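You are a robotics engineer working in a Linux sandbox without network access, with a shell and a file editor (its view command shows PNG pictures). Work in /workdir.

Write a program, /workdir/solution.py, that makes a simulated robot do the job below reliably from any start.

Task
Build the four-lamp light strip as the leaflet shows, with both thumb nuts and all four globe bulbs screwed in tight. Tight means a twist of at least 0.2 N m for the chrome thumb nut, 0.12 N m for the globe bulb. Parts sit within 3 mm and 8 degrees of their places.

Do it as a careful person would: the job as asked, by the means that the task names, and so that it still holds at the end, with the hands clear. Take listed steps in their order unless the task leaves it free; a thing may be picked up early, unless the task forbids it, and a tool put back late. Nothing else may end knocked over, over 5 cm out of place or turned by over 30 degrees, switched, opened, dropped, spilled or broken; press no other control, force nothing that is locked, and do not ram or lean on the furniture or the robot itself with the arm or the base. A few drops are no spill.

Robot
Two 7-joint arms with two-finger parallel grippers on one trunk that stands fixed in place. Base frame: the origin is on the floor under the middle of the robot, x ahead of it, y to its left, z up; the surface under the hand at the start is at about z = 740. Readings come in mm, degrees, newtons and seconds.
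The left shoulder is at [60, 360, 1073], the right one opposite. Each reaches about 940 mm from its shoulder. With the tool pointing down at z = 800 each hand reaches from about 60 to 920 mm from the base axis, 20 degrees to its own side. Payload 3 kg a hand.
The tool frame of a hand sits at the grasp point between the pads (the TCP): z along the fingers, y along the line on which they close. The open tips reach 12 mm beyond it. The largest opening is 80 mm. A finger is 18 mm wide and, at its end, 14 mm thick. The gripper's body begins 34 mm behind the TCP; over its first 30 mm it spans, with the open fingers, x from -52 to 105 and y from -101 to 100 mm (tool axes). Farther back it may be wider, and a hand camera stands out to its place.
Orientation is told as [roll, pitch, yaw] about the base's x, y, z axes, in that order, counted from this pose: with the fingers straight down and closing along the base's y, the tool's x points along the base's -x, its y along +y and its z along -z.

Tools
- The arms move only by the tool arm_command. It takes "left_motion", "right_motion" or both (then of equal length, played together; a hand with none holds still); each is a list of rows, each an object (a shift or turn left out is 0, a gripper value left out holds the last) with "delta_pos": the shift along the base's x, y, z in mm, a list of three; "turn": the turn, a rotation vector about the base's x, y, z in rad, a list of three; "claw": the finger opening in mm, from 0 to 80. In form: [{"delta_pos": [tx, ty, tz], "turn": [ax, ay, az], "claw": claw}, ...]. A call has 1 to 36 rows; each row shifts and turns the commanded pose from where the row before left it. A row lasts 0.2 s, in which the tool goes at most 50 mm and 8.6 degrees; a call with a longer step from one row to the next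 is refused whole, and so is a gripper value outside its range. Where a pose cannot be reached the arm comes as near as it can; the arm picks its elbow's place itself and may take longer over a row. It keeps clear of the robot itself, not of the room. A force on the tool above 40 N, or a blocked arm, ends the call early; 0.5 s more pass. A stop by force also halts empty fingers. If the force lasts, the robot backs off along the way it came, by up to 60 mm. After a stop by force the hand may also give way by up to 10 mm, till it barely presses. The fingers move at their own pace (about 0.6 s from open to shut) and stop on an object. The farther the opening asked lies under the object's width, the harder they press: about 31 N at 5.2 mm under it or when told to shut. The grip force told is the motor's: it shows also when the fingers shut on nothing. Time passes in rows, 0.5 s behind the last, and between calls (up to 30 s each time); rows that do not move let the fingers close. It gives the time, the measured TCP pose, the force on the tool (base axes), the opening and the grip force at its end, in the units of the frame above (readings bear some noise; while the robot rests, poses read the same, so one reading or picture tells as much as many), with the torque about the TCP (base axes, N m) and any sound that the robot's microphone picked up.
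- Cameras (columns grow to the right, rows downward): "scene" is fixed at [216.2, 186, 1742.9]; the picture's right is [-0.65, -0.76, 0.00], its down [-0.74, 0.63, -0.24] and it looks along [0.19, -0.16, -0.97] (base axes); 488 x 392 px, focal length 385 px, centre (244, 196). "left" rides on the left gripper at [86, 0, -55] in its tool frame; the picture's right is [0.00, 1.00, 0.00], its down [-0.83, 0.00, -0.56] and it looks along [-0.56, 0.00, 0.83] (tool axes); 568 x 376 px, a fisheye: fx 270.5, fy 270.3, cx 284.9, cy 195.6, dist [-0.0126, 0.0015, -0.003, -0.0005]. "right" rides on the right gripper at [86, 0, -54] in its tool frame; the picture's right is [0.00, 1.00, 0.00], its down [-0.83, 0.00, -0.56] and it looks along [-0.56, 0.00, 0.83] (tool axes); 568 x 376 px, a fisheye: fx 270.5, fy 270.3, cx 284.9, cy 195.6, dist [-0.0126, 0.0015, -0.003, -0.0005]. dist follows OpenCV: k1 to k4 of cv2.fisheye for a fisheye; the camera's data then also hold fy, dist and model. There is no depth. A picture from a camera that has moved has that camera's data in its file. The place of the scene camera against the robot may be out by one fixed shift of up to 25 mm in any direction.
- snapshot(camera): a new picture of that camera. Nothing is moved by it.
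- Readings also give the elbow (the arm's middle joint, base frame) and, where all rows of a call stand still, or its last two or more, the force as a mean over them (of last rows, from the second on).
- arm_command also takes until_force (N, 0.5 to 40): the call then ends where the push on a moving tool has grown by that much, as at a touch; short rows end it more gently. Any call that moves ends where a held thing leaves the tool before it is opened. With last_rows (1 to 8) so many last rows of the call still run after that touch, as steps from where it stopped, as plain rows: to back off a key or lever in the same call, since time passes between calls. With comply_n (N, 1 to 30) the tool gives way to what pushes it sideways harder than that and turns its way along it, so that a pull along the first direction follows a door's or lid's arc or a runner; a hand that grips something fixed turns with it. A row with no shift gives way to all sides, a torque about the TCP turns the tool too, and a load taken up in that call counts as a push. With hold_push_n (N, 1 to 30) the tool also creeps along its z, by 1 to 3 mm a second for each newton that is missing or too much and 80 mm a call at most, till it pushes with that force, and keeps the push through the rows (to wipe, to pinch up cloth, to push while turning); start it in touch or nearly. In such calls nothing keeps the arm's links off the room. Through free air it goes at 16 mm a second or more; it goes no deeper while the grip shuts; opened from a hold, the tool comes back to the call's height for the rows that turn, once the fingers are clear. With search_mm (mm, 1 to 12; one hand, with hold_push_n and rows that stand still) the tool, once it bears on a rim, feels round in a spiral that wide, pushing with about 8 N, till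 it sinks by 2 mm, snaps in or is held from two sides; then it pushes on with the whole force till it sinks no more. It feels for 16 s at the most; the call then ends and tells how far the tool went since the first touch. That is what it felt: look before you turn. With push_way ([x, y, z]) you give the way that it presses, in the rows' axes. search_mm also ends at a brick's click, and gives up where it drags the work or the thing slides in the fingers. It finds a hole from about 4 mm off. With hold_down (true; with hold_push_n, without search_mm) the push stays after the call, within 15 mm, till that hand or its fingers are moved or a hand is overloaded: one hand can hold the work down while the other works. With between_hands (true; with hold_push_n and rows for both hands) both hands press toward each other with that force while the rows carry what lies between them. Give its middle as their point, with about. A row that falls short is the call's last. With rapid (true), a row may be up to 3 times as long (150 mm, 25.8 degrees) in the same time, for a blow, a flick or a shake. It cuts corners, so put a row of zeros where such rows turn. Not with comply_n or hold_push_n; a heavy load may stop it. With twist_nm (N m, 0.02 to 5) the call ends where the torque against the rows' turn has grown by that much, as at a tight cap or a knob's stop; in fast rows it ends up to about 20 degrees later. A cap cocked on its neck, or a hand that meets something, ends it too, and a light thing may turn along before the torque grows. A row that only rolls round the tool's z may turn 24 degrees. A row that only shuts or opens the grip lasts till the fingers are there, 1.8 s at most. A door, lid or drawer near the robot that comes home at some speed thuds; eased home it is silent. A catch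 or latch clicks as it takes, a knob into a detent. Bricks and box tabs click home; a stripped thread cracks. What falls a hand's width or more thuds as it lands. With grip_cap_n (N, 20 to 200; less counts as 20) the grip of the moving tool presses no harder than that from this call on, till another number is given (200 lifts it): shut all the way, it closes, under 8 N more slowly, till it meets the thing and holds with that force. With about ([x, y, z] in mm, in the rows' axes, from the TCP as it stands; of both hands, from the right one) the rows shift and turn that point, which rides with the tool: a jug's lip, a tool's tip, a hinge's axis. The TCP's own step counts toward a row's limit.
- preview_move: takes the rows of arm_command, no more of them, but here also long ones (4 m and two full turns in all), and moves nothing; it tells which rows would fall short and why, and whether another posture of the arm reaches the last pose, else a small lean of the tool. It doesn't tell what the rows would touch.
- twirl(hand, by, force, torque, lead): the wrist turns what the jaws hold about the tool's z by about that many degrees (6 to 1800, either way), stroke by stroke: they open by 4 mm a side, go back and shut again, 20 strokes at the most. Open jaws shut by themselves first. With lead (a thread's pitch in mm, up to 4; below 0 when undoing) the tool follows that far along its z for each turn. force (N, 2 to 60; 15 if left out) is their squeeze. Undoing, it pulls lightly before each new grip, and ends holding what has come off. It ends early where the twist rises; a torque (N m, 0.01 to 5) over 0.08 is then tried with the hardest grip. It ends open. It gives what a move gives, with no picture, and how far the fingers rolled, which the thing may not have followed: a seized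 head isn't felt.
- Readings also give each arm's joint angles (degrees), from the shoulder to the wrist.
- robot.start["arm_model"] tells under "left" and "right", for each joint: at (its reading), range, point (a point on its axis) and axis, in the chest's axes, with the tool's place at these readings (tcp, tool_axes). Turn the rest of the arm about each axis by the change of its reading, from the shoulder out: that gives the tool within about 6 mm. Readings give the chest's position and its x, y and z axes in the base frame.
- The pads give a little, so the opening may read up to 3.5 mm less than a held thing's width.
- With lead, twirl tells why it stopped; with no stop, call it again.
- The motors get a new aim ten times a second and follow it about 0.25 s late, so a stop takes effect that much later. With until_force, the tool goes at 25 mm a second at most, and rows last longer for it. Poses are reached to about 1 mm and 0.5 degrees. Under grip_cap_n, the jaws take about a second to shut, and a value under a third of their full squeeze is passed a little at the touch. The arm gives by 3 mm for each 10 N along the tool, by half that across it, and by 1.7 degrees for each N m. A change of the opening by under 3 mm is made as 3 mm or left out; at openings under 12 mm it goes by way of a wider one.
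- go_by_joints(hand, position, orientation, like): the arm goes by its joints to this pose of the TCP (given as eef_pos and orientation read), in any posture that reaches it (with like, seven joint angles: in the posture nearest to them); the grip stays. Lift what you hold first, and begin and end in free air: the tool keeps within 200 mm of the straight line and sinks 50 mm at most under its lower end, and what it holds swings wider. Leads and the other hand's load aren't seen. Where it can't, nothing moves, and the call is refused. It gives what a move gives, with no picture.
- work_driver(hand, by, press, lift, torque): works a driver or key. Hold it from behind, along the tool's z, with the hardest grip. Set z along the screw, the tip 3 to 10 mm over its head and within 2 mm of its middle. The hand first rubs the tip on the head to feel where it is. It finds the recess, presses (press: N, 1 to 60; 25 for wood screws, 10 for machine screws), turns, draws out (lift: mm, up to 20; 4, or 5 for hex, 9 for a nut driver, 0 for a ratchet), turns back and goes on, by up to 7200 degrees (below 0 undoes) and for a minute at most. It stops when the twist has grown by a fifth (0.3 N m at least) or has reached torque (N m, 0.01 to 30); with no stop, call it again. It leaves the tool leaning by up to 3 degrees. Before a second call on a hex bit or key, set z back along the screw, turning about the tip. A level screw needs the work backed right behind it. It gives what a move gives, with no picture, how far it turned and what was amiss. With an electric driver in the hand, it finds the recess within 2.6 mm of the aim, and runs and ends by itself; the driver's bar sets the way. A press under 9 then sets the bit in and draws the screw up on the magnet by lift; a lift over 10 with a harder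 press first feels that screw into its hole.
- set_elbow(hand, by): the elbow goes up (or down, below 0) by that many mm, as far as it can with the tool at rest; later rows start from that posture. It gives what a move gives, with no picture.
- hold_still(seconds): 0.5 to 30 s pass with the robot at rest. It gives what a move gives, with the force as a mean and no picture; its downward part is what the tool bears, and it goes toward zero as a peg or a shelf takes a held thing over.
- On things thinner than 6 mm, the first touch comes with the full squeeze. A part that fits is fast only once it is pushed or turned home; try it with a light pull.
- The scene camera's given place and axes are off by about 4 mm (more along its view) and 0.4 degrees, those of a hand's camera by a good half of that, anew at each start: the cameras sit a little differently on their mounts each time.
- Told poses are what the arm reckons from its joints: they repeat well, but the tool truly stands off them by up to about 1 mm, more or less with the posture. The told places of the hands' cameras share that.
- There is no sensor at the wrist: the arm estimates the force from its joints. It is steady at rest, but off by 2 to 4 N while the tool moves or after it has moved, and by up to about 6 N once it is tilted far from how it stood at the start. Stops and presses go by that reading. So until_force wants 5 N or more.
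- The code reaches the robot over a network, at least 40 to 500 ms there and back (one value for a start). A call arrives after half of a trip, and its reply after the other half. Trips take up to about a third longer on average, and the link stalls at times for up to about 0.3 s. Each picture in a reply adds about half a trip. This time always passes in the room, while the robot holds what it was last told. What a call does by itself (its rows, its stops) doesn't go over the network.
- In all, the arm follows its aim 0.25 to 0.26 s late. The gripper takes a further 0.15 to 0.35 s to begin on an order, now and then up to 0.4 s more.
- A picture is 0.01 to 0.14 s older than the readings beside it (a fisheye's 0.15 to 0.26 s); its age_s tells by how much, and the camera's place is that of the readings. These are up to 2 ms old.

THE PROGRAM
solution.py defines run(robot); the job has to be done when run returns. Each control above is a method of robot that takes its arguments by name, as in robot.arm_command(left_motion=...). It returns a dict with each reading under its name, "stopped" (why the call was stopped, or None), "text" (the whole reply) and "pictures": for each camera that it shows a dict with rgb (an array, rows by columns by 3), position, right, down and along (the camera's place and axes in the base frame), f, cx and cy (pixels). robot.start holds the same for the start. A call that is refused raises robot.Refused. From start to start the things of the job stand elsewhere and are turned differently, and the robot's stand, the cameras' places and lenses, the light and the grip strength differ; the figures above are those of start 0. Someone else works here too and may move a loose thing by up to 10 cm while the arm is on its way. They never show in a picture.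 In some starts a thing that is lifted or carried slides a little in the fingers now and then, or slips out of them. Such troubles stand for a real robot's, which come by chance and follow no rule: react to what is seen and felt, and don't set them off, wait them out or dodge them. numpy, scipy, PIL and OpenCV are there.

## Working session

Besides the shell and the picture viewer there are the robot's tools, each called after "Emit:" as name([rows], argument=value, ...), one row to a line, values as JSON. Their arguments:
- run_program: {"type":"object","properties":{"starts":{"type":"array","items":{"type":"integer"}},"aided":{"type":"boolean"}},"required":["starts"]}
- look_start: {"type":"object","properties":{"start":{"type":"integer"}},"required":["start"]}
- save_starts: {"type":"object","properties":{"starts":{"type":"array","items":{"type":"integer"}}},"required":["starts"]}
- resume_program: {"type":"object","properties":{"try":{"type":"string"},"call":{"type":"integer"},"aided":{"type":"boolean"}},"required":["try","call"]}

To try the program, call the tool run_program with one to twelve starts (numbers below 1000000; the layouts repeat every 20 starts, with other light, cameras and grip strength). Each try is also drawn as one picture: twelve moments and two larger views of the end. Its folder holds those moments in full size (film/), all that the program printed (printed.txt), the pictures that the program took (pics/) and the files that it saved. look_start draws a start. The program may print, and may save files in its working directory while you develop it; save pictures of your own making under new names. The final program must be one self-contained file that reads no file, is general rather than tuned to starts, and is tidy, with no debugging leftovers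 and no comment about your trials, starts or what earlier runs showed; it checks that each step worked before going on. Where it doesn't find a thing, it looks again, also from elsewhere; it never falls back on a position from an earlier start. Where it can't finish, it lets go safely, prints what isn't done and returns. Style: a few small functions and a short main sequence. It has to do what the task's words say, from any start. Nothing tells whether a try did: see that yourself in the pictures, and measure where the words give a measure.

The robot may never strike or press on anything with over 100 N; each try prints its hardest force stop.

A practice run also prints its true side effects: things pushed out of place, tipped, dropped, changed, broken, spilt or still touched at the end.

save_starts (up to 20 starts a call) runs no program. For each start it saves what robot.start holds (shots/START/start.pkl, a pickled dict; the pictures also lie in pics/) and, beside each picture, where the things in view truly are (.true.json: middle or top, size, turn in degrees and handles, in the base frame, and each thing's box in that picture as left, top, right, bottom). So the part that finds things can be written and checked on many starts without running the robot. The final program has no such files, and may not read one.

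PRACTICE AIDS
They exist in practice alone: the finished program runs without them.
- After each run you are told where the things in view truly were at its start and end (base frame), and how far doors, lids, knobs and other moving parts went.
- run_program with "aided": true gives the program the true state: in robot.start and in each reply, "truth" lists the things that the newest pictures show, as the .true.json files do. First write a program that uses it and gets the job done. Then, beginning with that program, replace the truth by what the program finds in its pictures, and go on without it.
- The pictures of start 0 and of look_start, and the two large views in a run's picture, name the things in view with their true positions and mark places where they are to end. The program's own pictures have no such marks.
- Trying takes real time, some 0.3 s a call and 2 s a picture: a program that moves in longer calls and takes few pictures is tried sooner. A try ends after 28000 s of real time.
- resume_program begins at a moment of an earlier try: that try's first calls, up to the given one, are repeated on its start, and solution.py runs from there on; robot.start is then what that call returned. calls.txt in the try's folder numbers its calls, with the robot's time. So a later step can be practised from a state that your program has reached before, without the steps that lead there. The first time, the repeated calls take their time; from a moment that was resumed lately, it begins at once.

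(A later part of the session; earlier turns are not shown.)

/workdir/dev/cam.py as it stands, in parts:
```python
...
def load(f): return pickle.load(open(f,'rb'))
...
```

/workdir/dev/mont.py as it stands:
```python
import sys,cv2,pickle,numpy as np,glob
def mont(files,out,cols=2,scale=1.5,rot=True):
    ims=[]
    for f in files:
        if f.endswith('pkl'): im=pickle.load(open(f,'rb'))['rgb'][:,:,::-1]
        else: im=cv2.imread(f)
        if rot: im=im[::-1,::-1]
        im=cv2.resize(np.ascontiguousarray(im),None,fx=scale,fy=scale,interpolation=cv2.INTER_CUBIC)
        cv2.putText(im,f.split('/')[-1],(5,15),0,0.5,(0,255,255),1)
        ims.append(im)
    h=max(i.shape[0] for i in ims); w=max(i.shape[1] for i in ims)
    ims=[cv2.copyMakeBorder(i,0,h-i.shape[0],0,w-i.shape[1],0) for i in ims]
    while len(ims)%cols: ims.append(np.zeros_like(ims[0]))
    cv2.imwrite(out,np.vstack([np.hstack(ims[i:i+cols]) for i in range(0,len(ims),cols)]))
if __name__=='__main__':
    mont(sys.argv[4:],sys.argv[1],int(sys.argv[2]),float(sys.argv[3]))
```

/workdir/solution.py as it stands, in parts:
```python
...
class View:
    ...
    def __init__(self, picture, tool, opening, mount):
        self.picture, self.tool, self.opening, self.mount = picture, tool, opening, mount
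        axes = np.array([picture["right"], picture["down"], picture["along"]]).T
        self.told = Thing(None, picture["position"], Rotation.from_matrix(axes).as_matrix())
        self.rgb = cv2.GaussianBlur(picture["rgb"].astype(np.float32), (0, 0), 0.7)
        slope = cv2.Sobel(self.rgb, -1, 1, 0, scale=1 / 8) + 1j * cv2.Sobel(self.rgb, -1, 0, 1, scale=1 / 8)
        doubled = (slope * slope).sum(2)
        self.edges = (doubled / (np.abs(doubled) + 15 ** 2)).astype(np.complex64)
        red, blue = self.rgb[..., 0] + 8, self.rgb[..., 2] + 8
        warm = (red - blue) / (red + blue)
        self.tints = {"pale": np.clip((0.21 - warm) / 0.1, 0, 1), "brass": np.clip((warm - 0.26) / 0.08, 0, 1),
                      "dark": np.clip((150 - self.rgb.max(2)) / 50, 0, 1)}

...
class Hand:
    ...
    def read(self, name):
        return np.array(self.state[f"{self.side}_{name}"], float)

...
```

```bash
cd /workdir; cmp solution.py final_059.py && cmp solution.py runs/059_start141/solution.py && echo "solution = tested file"; python3 - <<'E'
import json,glob,numpy as np
exec(open('dev/mont.py').read().split("if __name__")[0])
sp=[]
for s in range(135,147):
    d=f'runs/059_start{s}'
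    fs=sorted(glob.glob(d+'/pics/*_left.json'))[9:]
    c={-55:0,155:0}; out=[]; cover=None
    for i,f in enumerate(fs):
        j=json.load(open(f)); p=np.array(j['position']); r,dd,a=(np.array(j[k]) for k in('right','down','along'))
        z=-0.56*dd+0.83*a; x=-0.83*dd-0.56*a
        tcp=p-86*x+55*z; tilt=np.degrees(np.arccos(-z[2]/np.linalg.norm(z)))
        for y in c:
            if abs(tcp[0]-485)<6 and abs(tcp[1]-y)<6 and 810<tcp[2]<832: c[y]+=1
        out.append(f"{f.split('/')[-1][:3]}:{tcp[0]:.0f},{tcp[1]:.0f},{tcp[2]:.0f}"+(f"*{tilt:.0f}" if tilt>5 else ""))
        if cover is None and abs(tcp[0]-485)<6 and abs(tcp[1]-50)<8: cover=i
    print(s,'printed',repr(open(d+'/printed.txt').read()),'pics',len(fs)+8,'nut tries',c[-55]-2,c[155]-2)
    if len(fs)+8>78: print('   ',' '.join(out))
E
```

```text
solution = tested file
135 printed '' pics 79 nut tries 1 1
    044:333,-56,860 047:333,-56,819 057:486,-3,817 063:486,-3,847 068:334,155,860 071:334,154,819 081:485,102,817 087:484,103,848 091:333,-120,860 094:334,-121,818 103:485,-106,816 109:486,-106,846 114:334,220,861 116:334,221,819 125:486,207,817 131:486,207,836 137:487,205,864 141:333,15,835 144:333,15,793 152:484,-55,823 157:484,-55,826 162:334,86,834 164:333,85,794 172:485,156,823 178:485,156,826 182:573,48,836 184:574,49,794 192:486,49,831 200:484,49,826 205:397,16,833 207:397,15,792 215:486,-55,821 246:397,85,833 248:397,85,792 255:486,155,821 284:486,-3,854 289:396,-55,838 291:397,-55,797 298:486,-2,837 303:485,-1,853 306:485,102,854 310:397,155,838 313:397,155,797 320:485,102,836 325:485,103,852 328:484,-107,853 332:395,-122,839 334:396,-123,798 342:484,-107,837 347:485,-106,851 350:485,209,854 354:398,221,838 356:396,222,797 364:486,207,836 369:486,208,852 372:484,-2,854 376:417,-194,890 378:419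,-195,848 385:485,-3,889 397:485,103,854 401:421,296,889 403:420,295,848 411:484,102,889 420:483,-108,854 424:333,-194,889 426:336,-195,849 433:487,-108,888 444:487,209,854 448:337,296,889 450:336,295,849 458:485,207,889
136 printed '' pics 83 nut tries 1 1
    042:333,-55,861 044:333,-56,820 054:485,-2,818 061:485,-3,849 065:333,155,861 068:334,154,820 078:410,220,881*15 081:411,89,881*15 085:370,113,881*14 090:334,154,861 092:334,154,820 101:485,102,819 107:485,103,849 112:334,-120,861 114:333,-121,819 123:486,-107,816 129:485,-106,848 133:333,221,861 135:333,220,820 144:486,206,817 150:485,206,847 154:334,16,836 157:334,15,795 164:486,-56,824 171:485,-56,827 175:334,85,836 178:334,85,795 185:486,155,824 191:486,155,827 195:574,49,837 197:574,49,796 205:486,49,832 215:485,49,827 219:397,15,834 221:397,15,793 230:485,-55,822 260:398,85,834 262:397,85,793 269:486,155,823 297:486,-3,855 301:398,-55,839 303:398,-55,799 311:486,-1,837 316:485,-2,852 319:486,102,855 323:398,155,840 325:398,156,798 333:486,103,837 338:485,103,853 341:486,-108,854 345:396,-122,839 347:396,-123,798 354:484,-107,837 360:484,-107,853 363:487,208,854 367:397,221,839 369:397,221,798 376:486,208,836 381:487,208,853 384:484,-2,854 389:417,-194,891 391:419,-195,850 398:483,-3,890 407:487,104,855 411:421,295,891 413:419,294,850 420:486,103,890 429:484,-107,855 433:333,-193,890 435:335,-195,849 442:485,-108,889 451:487,208,855 455:338,296,890 457:336,295,850 464:485,207,891
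137 printed '' pics 95 nut tries 1 1
    043:334,-56,860 046:334,-56,820 056:486,-4,816 062:486,-4,847 067:335,155,861 071:410,220,880*15 075:410,90,881*15 078:370,114,880*14 083:348,182,861 085:348,181,820 095:486,101,817 101:485,101,848 105:334,-121,860 107:333,-121,819 117:486,-106,817 122:486,-108,849 127:333,220,860 129:334,220,820 138:487,206,819 144:487,205,849 148:334,14,835 150:334,15,794 158:486,-56,824 164:486,-56,827 168:334,85,835 170:334,85,794 178:486,155,823 184:486,155,827 188:574,49,836 190:573,49,795 198:486,49,832 207:485,49,827 211:397,16,833 214:397,15,793 221:485,-56,823 251:399,85,833 253:398,84,793 263:509,205,880*15 266:508,75,880*15 269:467,99,880*15 274:563,179,939*15 277:372,178,939*15 280:427,139,940*15 288:433,153,839 290:434,154,798 305:432,565,880*15 308:432,435,879*15 311:391,459,879*15 316:400,503,821 318:399,504,780 326:486,154,821 354:486,-1,855 358:398,-56,838 360:397,-56,797 368:485,-3,837 373:484,-3,852 376:486,102,854 380:397,155,839 382:398,154,797 389:486,101,837 394:485,102,852 398:486,-109,854 402:398,-124,839 404:396,-123,797 411:485,-109,837 416:485,-108,852 419:486,207,854 423:396,221,838 425:398,221,797 433:486,207,837 438:485,207,853 440:485,-3,854 444:421,-195,890 446:419,-196,849 453:486,-3,890 462:486,101,854 466:419,295,890 468:420,295,849 475:487,103,888 484:486,-107,854 488:337,-196,890 490:335,-195,848 497:486,-108,889 506:484,208,854 510:334,294,890 512:337,296,850 519:488,208,889
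138 printed '' pics 87 nut tries 2 2
    041:333,-55,860 043:333,-56,819 053:484,-3,818 060:484,-3,847 064:334,154,860 067:333,154,820 076:485,101,817 082:485,102,847 087:333,-121,861 089:334,-121,820 098:486,-108,817 104:486,-108,847 109:335,220,861 111:334,219,820 120:487,205,818 126:486,206,849 131:334,14,835 133:334,14,794 141:485,-57,824 147:485,-56,827 151:335,85,834 153:334,84,794 161:486,153,823 167:486,154,827 171:574,49,836 173:574,49,795 181:486,49,831 189:485,49,826 193:526,123,879*15 196:526,-7,880*15 200:485,17,880*15 205:397,14,833 209:438,78,880*15 212:438,-51,880*15 216:397,-28,880*15 221:335,-54,833 223:336,-54,793 231:485,-56,821 236:486,-56,821 266:399,85,833 268:398,85,793 276:487,155,821 281:487,155,821 309:487,-3,854 313:398,-55,838 315:398,-55,797 323:485,-3,837 328:485,-2,852 331:486,102,854 335:399,155,838 337:399,155,797 344:486,101,837 351:486,102,853 354:487,-107,854 358:398,-122,839 360:398,-122,798 367:488,-108,837 372:487,-106,853 379:487,206,854 383:398,223,839 385:398,221,797 392:487,207,836 397:486,206,852 400:486,-3,853 404:421,-195,889 406:420,-196,849 414:486,-4,889 423:486,101,854 427:420,295,890 429:421,294,849 436:485,102,888 445:486,-109,854 449:337,-195,890 451:336,-195,849 458:485,-108,888 467:486,206,854 471:336,294,889 473:336,293,849 480:488,204,888
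139 printed '' pics 82 nut tries 1 3
    042:333,-55,860 045:333,-55,819 055:485,-3,817 061:485,-3,846 066:333,156,861 068:334,155,819 078:485,102,817 084:485,102,848 088:332,-120,860 091:333,-119,819 100:485,-106,817 106:486,-107,847 111:334,221,861 113:334,221,820 122:485,207,819 128:485,207,847 132:333,15,836 135:333,16,794 143:486,-54,823 148:485,-54,826 153:334,86,834 155:333,86,794 163:486,155,823 169:486,156,826 177:572,49,836 179:572,49,795 187:484,49,832 195:484,50,827 199:397,17,833 202:396,16,791 210:485,-54,821 241:399,86,833 243:396,86,792 251:485,155,822 256:485,155,822 262:485,155,821 291:485,-2,854 295:397,-54,838 298:397,-54,797 305:485,-1,837 310:485,-1,852 313:486,104,854 317:397,156,838 319:397,156,797 327:485,103,836 332:484,103,852 335:484,-106,853 339:395,-121,838 341:397,-122,798 349:484,-107,836 354:483,-106,852 357:485,209,853 361:397,223,838 363:397,222,797 370:486,208,836 375:486,207,835 381:486,208,835 387:485,209,852 390:485,-2,854 394:417,-193,889 396:419,-195,848 403:486,-2,889 413:485,103,854 417:421,296,890 419:419,295,849 426:485,103,888 435:483,-106,854 439:333,-192,890 441:335,-194,849 448:485,-107,890 457:486,209,853 461:337,296,889 463:336,295,848 470:485,208,888
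140 printed '' pics 79 nut tries 1 2
    043:333,-54,861 045:333,-54,819 055:485,-1,817 062:485,-3,848 066:333,155,860 069:333,155,820 078:485,102,817 084:485,102,847 089:333,-120,862 091:333,-120,820 101:484,-108,819 106:485,-106,849 111:334,222,860 113:333,221,820 123:485,207,817 129:485,207,849 133:334,16,835 135:334,16,794 143:486,-54,824 149:485,-54,827 153:333,85,835 155:333,85,794 163:486,156,824 169:486,156,827 174:573,50,836 176:572,49,795 184:484,50,832 192:484,50,827 196:397,14,834 198:396,15,793 206:484,-55,822 236:398,86,834 238:398,85,793 246:487,156,822 251:486,155,821 281:485,-2,854 285:397,-53,839 288:397,-54,797 295:485,-1,837 300:484,-1,849 303:485,104,854 307:397,156,839 309:397,156,798 317:486,104,837 322:485,104,852 325:485,-106,855 329:396,-121,838 331:396,-122,798 338:484,-107,838 344:484,-107,852 347:485,209,855 351:397,222,839 353:396,223,798 360:483,209,836 365:484,208,852 369:484,-2,854 373:417,-194,891 375:419,-194,850 382:485,-2,889 391:485,104,855 395:419,297,890 397:419,295,849 404:484,103,889 413:484,-108,855 417:334,-193,890 419:336,-195,849 426:485,-107,890 435:487,209,855 439:336,297,891 441:335,296,849 448:484,207,889
141 printed '' pics 127 nut tries 1 1
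    042:336,-55,860 044:335,-56,819 054:486,-3,818 061:487,-3,847 065:335,155,861 068:335,155,819 077:486,102,817 083:487,102,847 088:335,-120,861 090:335,-120,820 099:487,-107,818 105:487,-107,847 110:335,220,861 112:334,220,820 121:487,207,818 127:486,207,849 132:334,15,835 134:335,15,794 142:486,-55,823 148:486,-55,826 152:335,85,834 154:335,84,794 162:486,154,823 168:486,154,826 172:574,48,836 174:574,50,795 182:486,49,832 191:487,49,827 196:398,16,834 198:398,16,792 205:488,-54,822 237:401,86,833 239:399,84,793 247:489,155,822 276:487,-3,853 280:398,-55,839 283:399,-55,797 290:487,-3,836 295:486,-0,852 298:487,103,854 302:399,156,839 304:398,156,798 314:438,221,880*15 317:438,90,879*15 320:398,114,879*15 323:487,102,854 328:398,154,838 330:398,155,798 337:489,102,837 342:488,103,852 345:485,-107,854 349:398,-122,838 351:398,-122,797 359:487,-106,836 364:485,-107,852 367:484,208,854 371:397,220,838 373:398,221,797 377:437,287,880*14 380:438,157,880*14 383:397,181,880*15 387:488,207,855 391:420,295,890 393:420,295,849 407:432,565,881*15 410:432,435,880*15 413:391,459,879*15 417:400,583,880 420:323,535,880 423:335,445,880 429:487,207,854 433:337,296,890 435:337,295,849 450:470,565,880*15 453:471,435,880*14 456:430,459,880*15 459:438,663,880 462:362,615,880 465:374,524,880 472:487,208,854 476:382,249,839 478:382,247,797 485:487,206,838 490:488,208,852 493:488,-2,854 497:419,-194,890 499:420,-195,850 507:487,-1,890 516:487,102,854 520:335,-194,889 522:337,-195,849 529:486,103,888 538:484,-108,854 543:399,500,853 545:399,499,812 558:431,506,880*15 561:431,376,880*15 564:390,399,880*15 568:402,525,879 571:325,476,880 574:337,386,879 577:484,-109,854 582:404,442,852*57 584:402,440,811*57 592:489,-108,889*11 597:486,-107,892*11 617:488,208,855 620:439,580,854 622:438,579,812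 635:433,565,880*15 638:431,435,880*15 641:392,458,880*15 645:402,585,879 648:326,536,880 651:338,446,880 654:487,206,854 657:402,502,852*56 659:403,501,812*56 666:490,206,890*12
142 printed '' pics 85 nut tries 1 3
    042:333,-55,861 045:332,-57,820 055:485,-4,817 061:485,-4,849 066:333,154,861 068:334,153,820 078:485,100,818 084:486,102,849 088:333,-121,861 091:334,-121,820 100:486,-109,817 106:485,-108,847 111:334,220,861 113:334,219,820 122:486,206,819 128:485,206,849 132:332,14,836 135:333,14,794 143:485,-57,824 148:485,-56,827 153:334,84,835 155:333,84,794 163:485,153,823 169:486,153,826 173:572,48,836 175:573,49,795 183:485,48,832 191:485,48,827 195:397,15,834 198:397,15,793 206:486,-56,822 237:398,84,835 239:397,85,793 247:485,153,822 252:484,154,822 258:484,154,822 286:486,-4,854 290:397,-55,839 293:397,-56,798 300:485,-3,837 305:486,-2,852 308:486,101,854 312:398,155,838 314:397,154,798 322:484,101,837 327:485,101,835 332:485,101,836 337:483,100,837 342:485,101,853 346:485,-109,855 350:396,-124,839 352:396,-124,798 359:485,-109,837 364:485,-109,852 367:485,207,855 372:398,220,838 374:396,221,799 381:485,207,838 386:486,206,837 391:486,206,837 396:485,207,854 399:484,-4,855 404:417,-195,891 406:419,-196,849 413:483,-4,890 422:486,103,855 426:422,296,890 428:420,294,849 435:487,101,889 444:484,-108,854 448:333,-194,891 450:335,-196,849 457:486,-108,890 466:486,206,855 470:338,295,890 472:335,294,849 479:485,205,889
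143 printed '' pics 78 nut tries 1 1
144 printed '' pics 78 nut tries 1 1
145 printed '' pics 78 nut tries 1 1
146 printed '' pics 79 nut tries 1 2
    041:334,-56,860 043:333,-55,819 053:486,-4,817 060:486,-3,847 064:334,155,861 067:334,154,820 076:486,101,818 082:486,101,848 087:333,-121,861 089:333,-120,820 098:486,-107,818 104:486,-107,849 109:334,221,860 111:333,219,819 122:486,206,817 127:485,207,849 132:333,15,835 134:334,15,794 142:486,-54,824 148:486,-55,827 152:334,85,835 154:334,84,794 162:486,153,823 168:486,154,822 173:486,154,826 178:574,48,836 180:572,49,794 187:484,49,832 196:485,50,824 200:398,14,834 202:397,15,792 210:486,-56,822 240:398,85,834 242:398,85,792 250:488,154,822 279:487,-3,855 283:397,-54,839 286:398,-54,797 293:486,-2,837 298:485,-2,852 301:485,102,854 305:398,155,839 307:398,156,798 315:486,103,836 320:485,103,852 323:484,-107,854 327:395,-121,838 329:396,-122,797 337:483,-107,836 342:484,-106,852 345:487,208,855 349:397,221,838 351:397,221,798 358:485,207,836 364:486,207,852 367:485,-3,854 371:418,-194,890 373:420,-195,849 380:486,-4,889 389:485,103,854 393:421,296,890 395:419,294,848 402:484,101,888 411:484,-106,855 415:333,-192,890 417:335,-194,849 424:484,-108,890 433:487,208,854 437:337,296,891 439:336,294,848 446:486,206,888
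```

View /workdir/runs/059_start141/film.png

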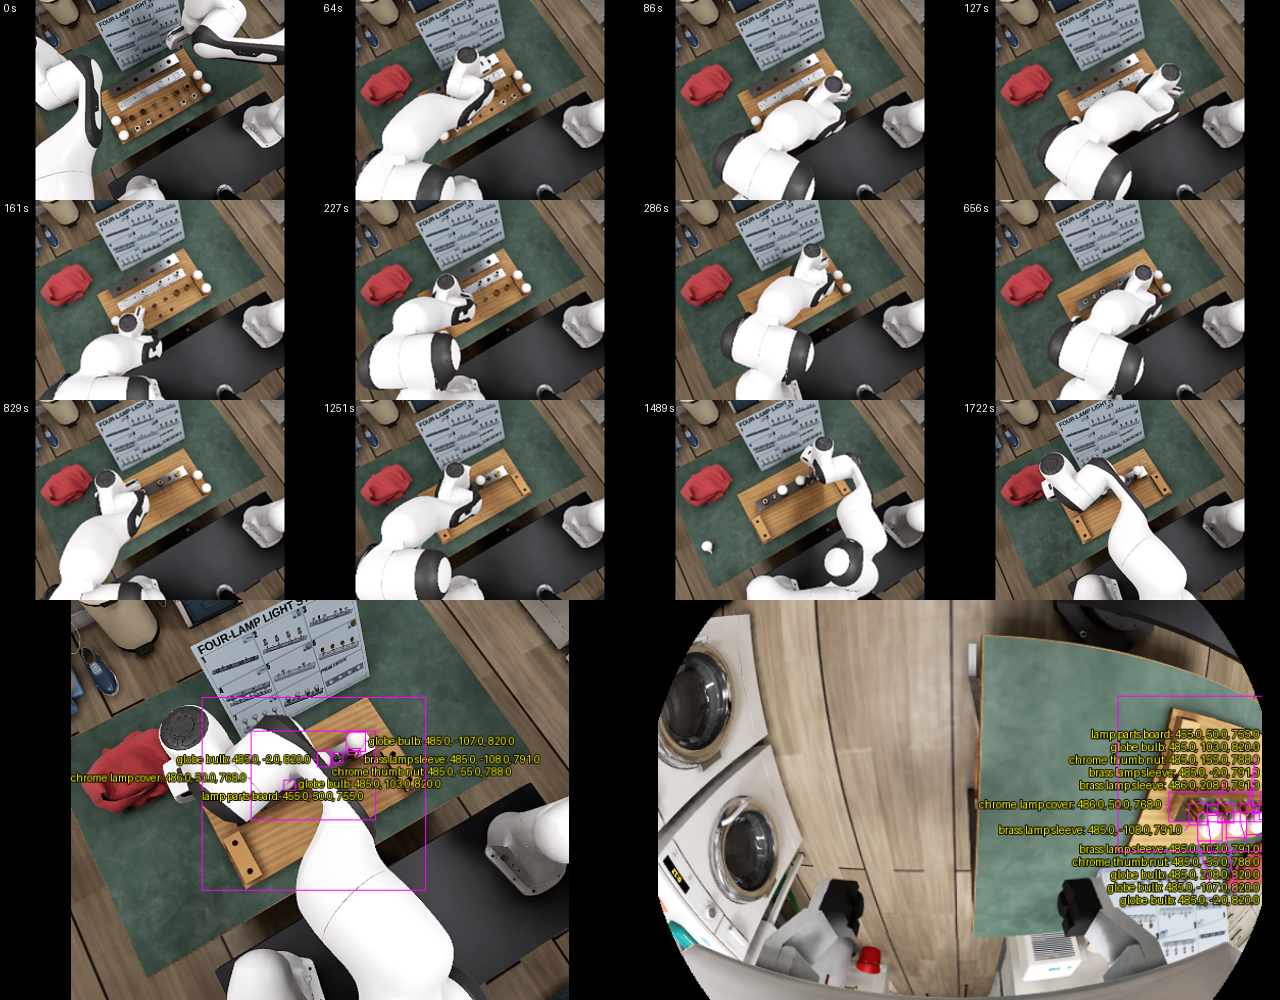

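```bash
cd /workdir; r=runs/059_start; p() { echo ${r}$1/pics/$2_left.png; }
python3 dev/mont.py m.png 3 0.9 $(p 136 065) $(p 136 068) $(p 136 078) $(p 137 062) $(p 137 067) $(p 137 071) $(p 137 253) $(p 137 263) $(p 137 290) $(p 138 171) $(p 138 189) $(p 138 193) $(p 138 200) $(p 138 205) $(p 138 212) $(p 141 304) $(p 141 314) $(p 141 330); 
python3 dev/mont.py m1.png 3 0.9 $(p 141 371) $(p 141 373) $(p 141 377) $(p 141 407) $(p 141 450) $(p 141 478) $(p 141 545) $(p 141 584) $(p 141 659)
python3 - <<'E'
import json,glob,numpy as np
exec(open('dev/mont.py').read().split("if __name__")[0])
sp=[]
for s in range(135,147):
    fs=sorted(glob.glob(f'runs/059_start{s}/pics/*_left.json'))[9:]
    got={}
    for f in fs:
        j=json.load(open(f)); p=np.array(j['position']); dd,a=(np.array(j[k]) for k in('down','along'))
        tcp=p-86*(-0.83*dd-0.56*a)+55*(-0.56*dd+0.83*a)
        if tcp[0]>560: break
        for y in (-55,155):
            if abs(tcp[0]-485)<6 and abs(tcp[1]-y)<6 and tcp[2]<832: got[y]=f.replace('.json','.png')
    sp+=[(s,got[-55]),(s,got[155])]
ims=[]
for s,f in sp:
    im=np.ascontiguousarray(cv2.imread(f)[::-1,::-1][60:220,170:400]); cv2.putText(im,str(s),(3,14),0,0.5,(0,0,255),2); ims.append(im)
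cv2.imwrite('tmp/spacers.png',np.vstack([np.hstack(ims[i:i+6]) for i in range(0,24,6)]))
E
```

```text
(no output)
```

View /workdir/m.png

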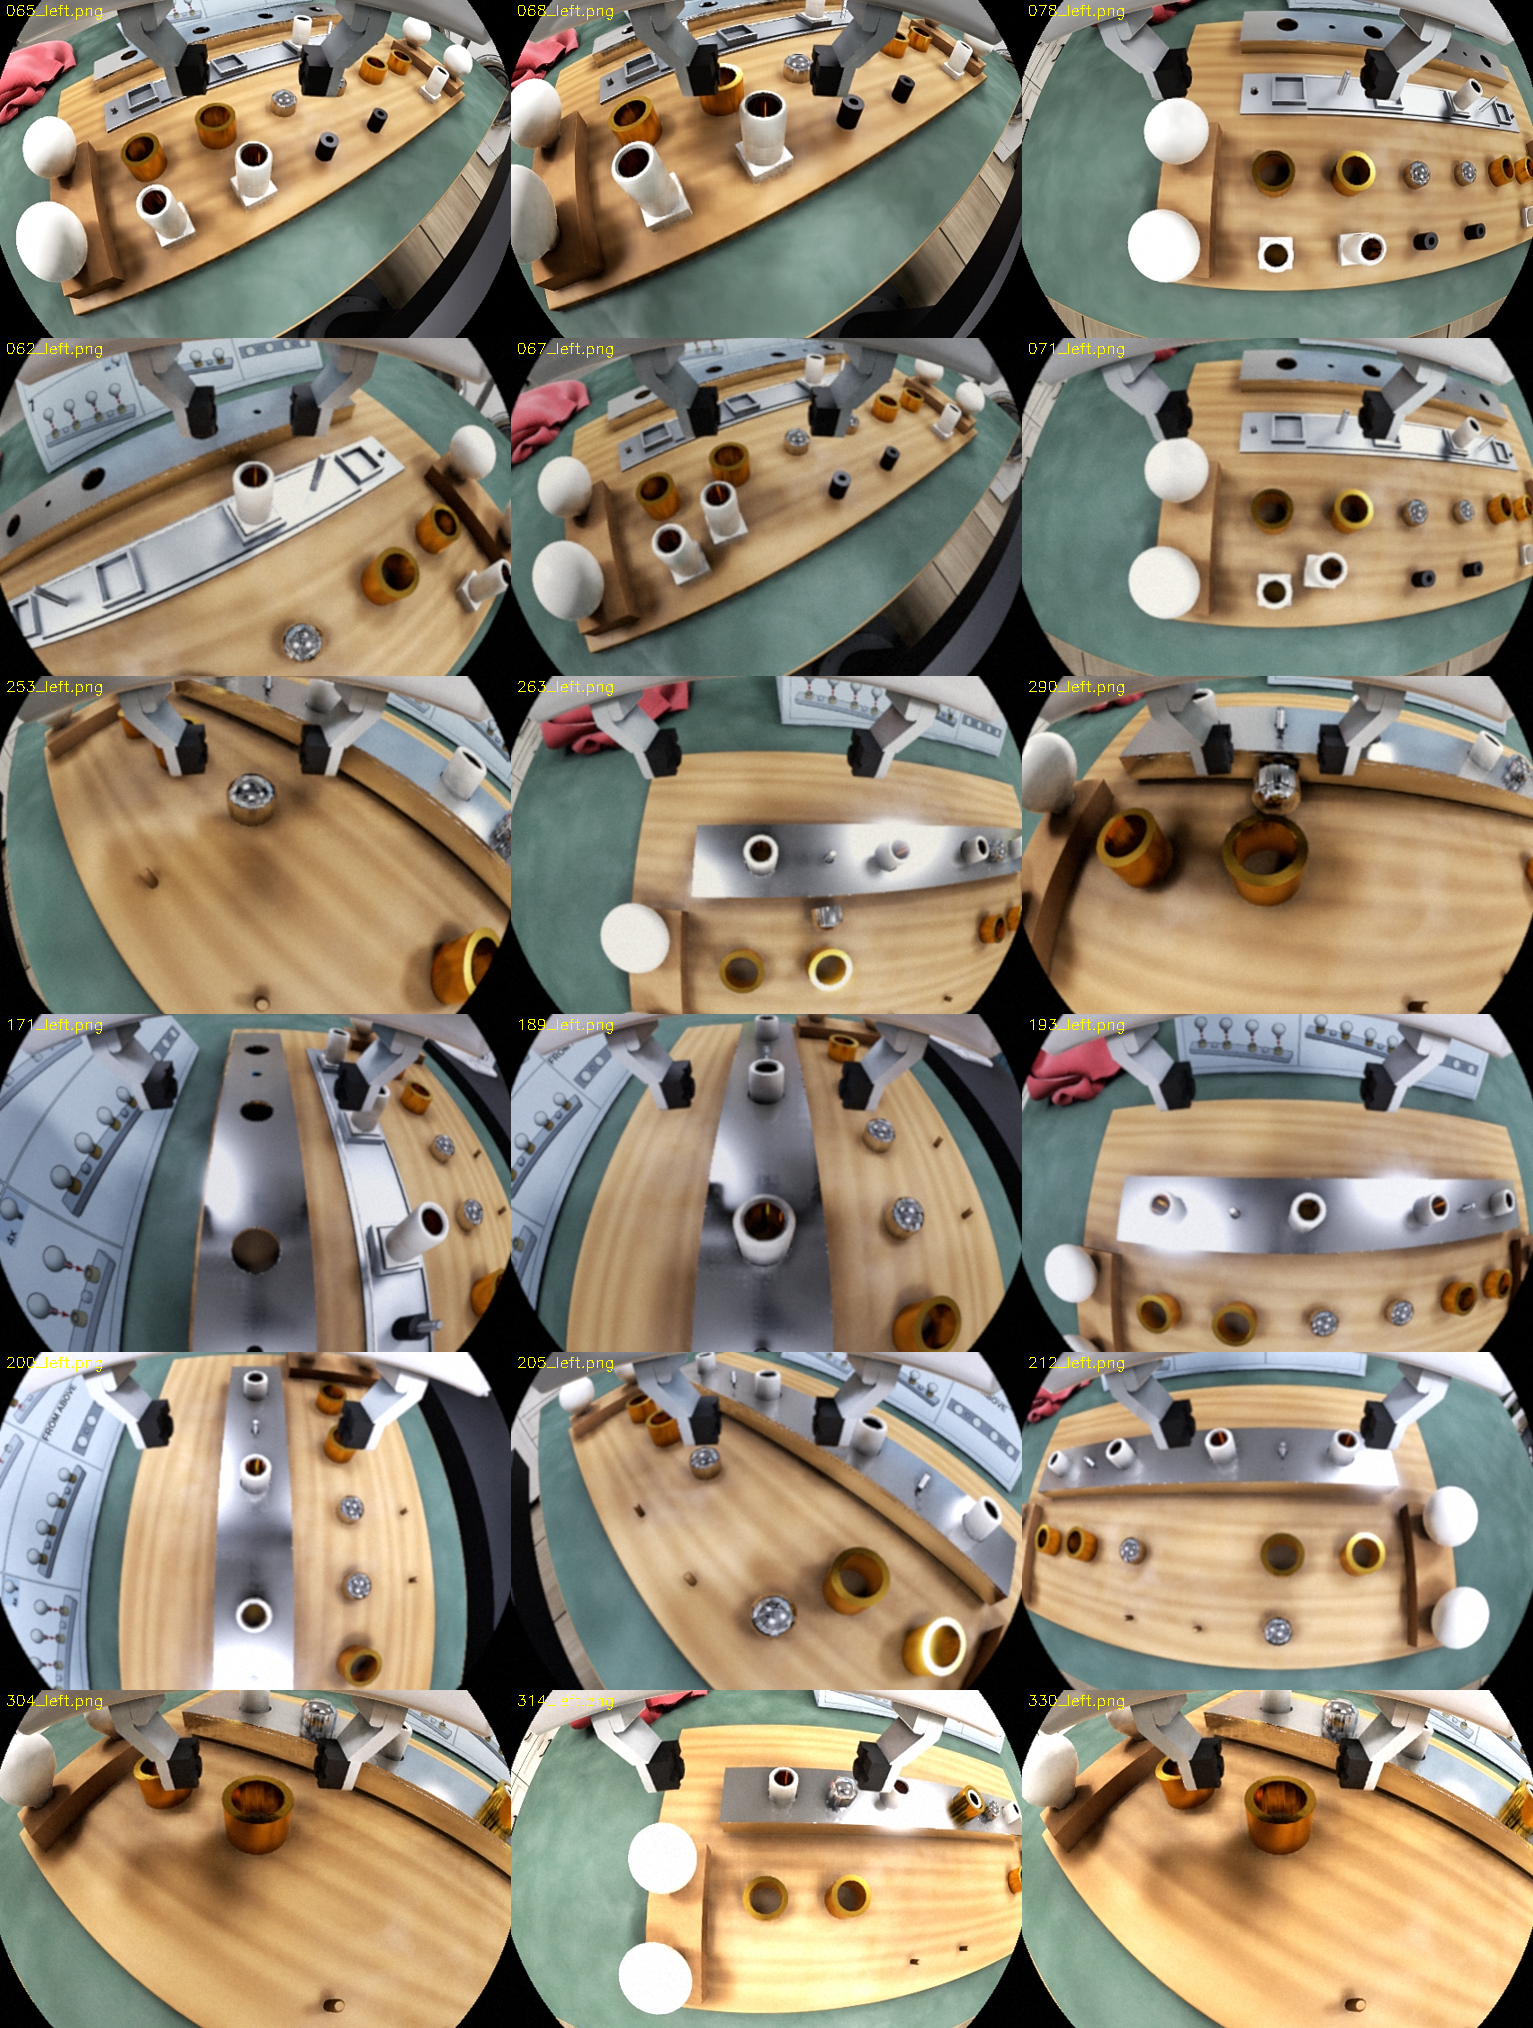

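View /workdir/m1.png

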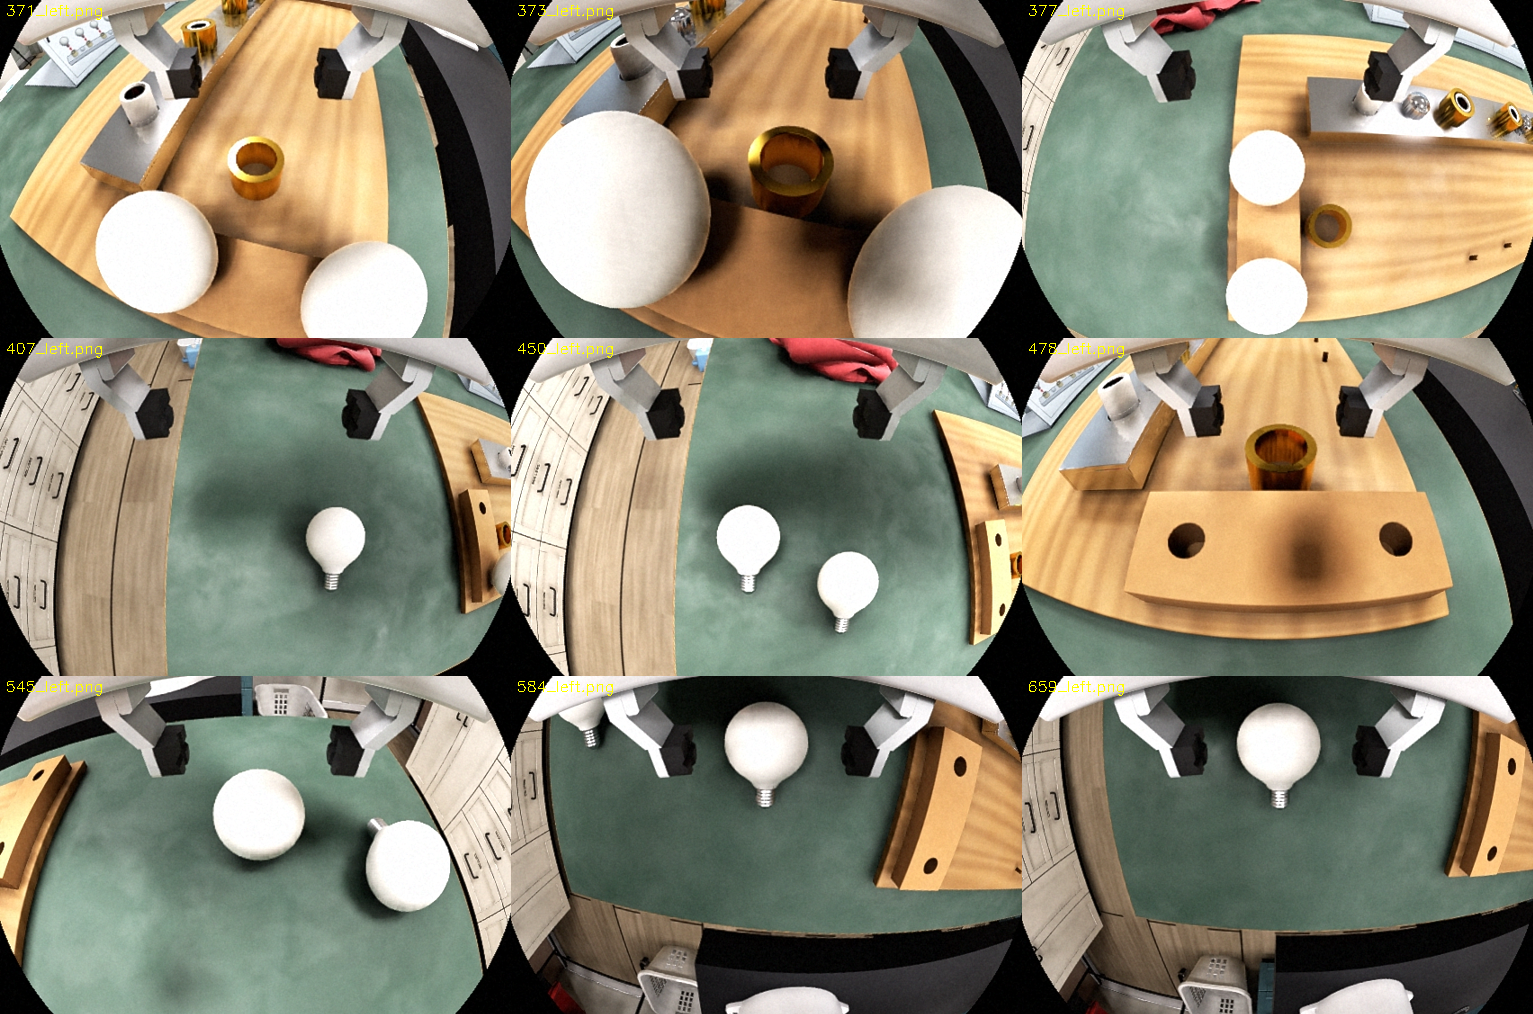

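View /workdir/tmp/spacers.png

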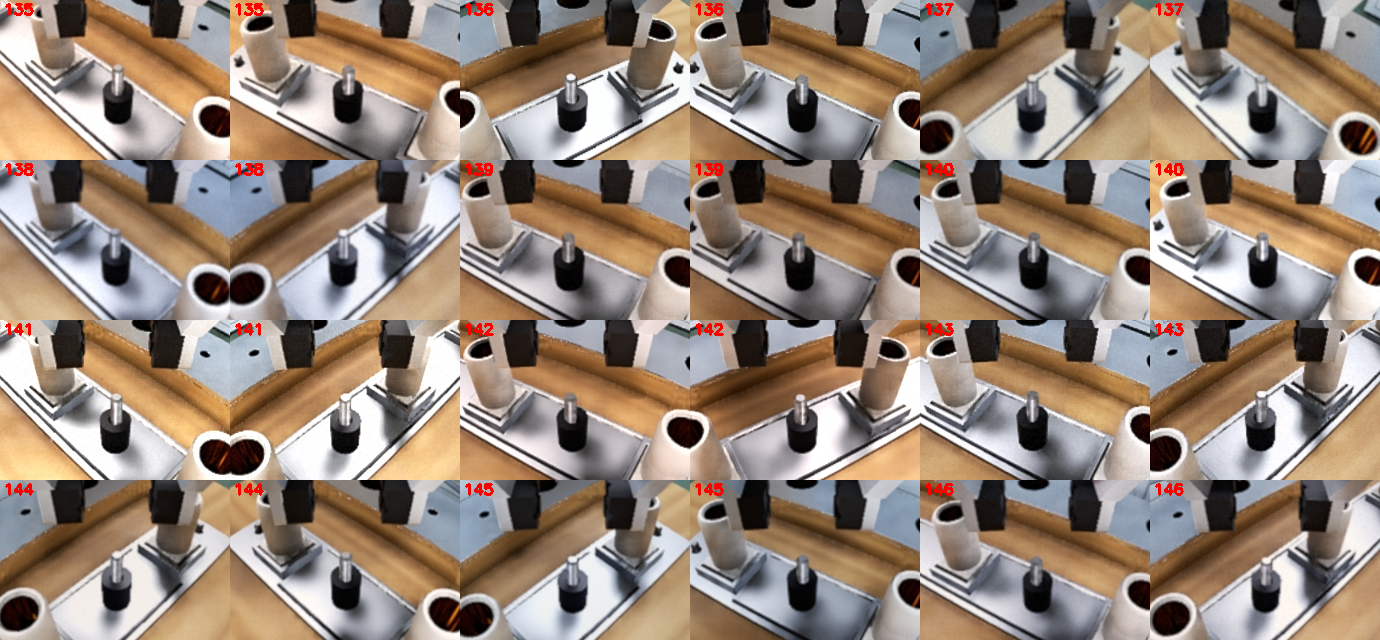

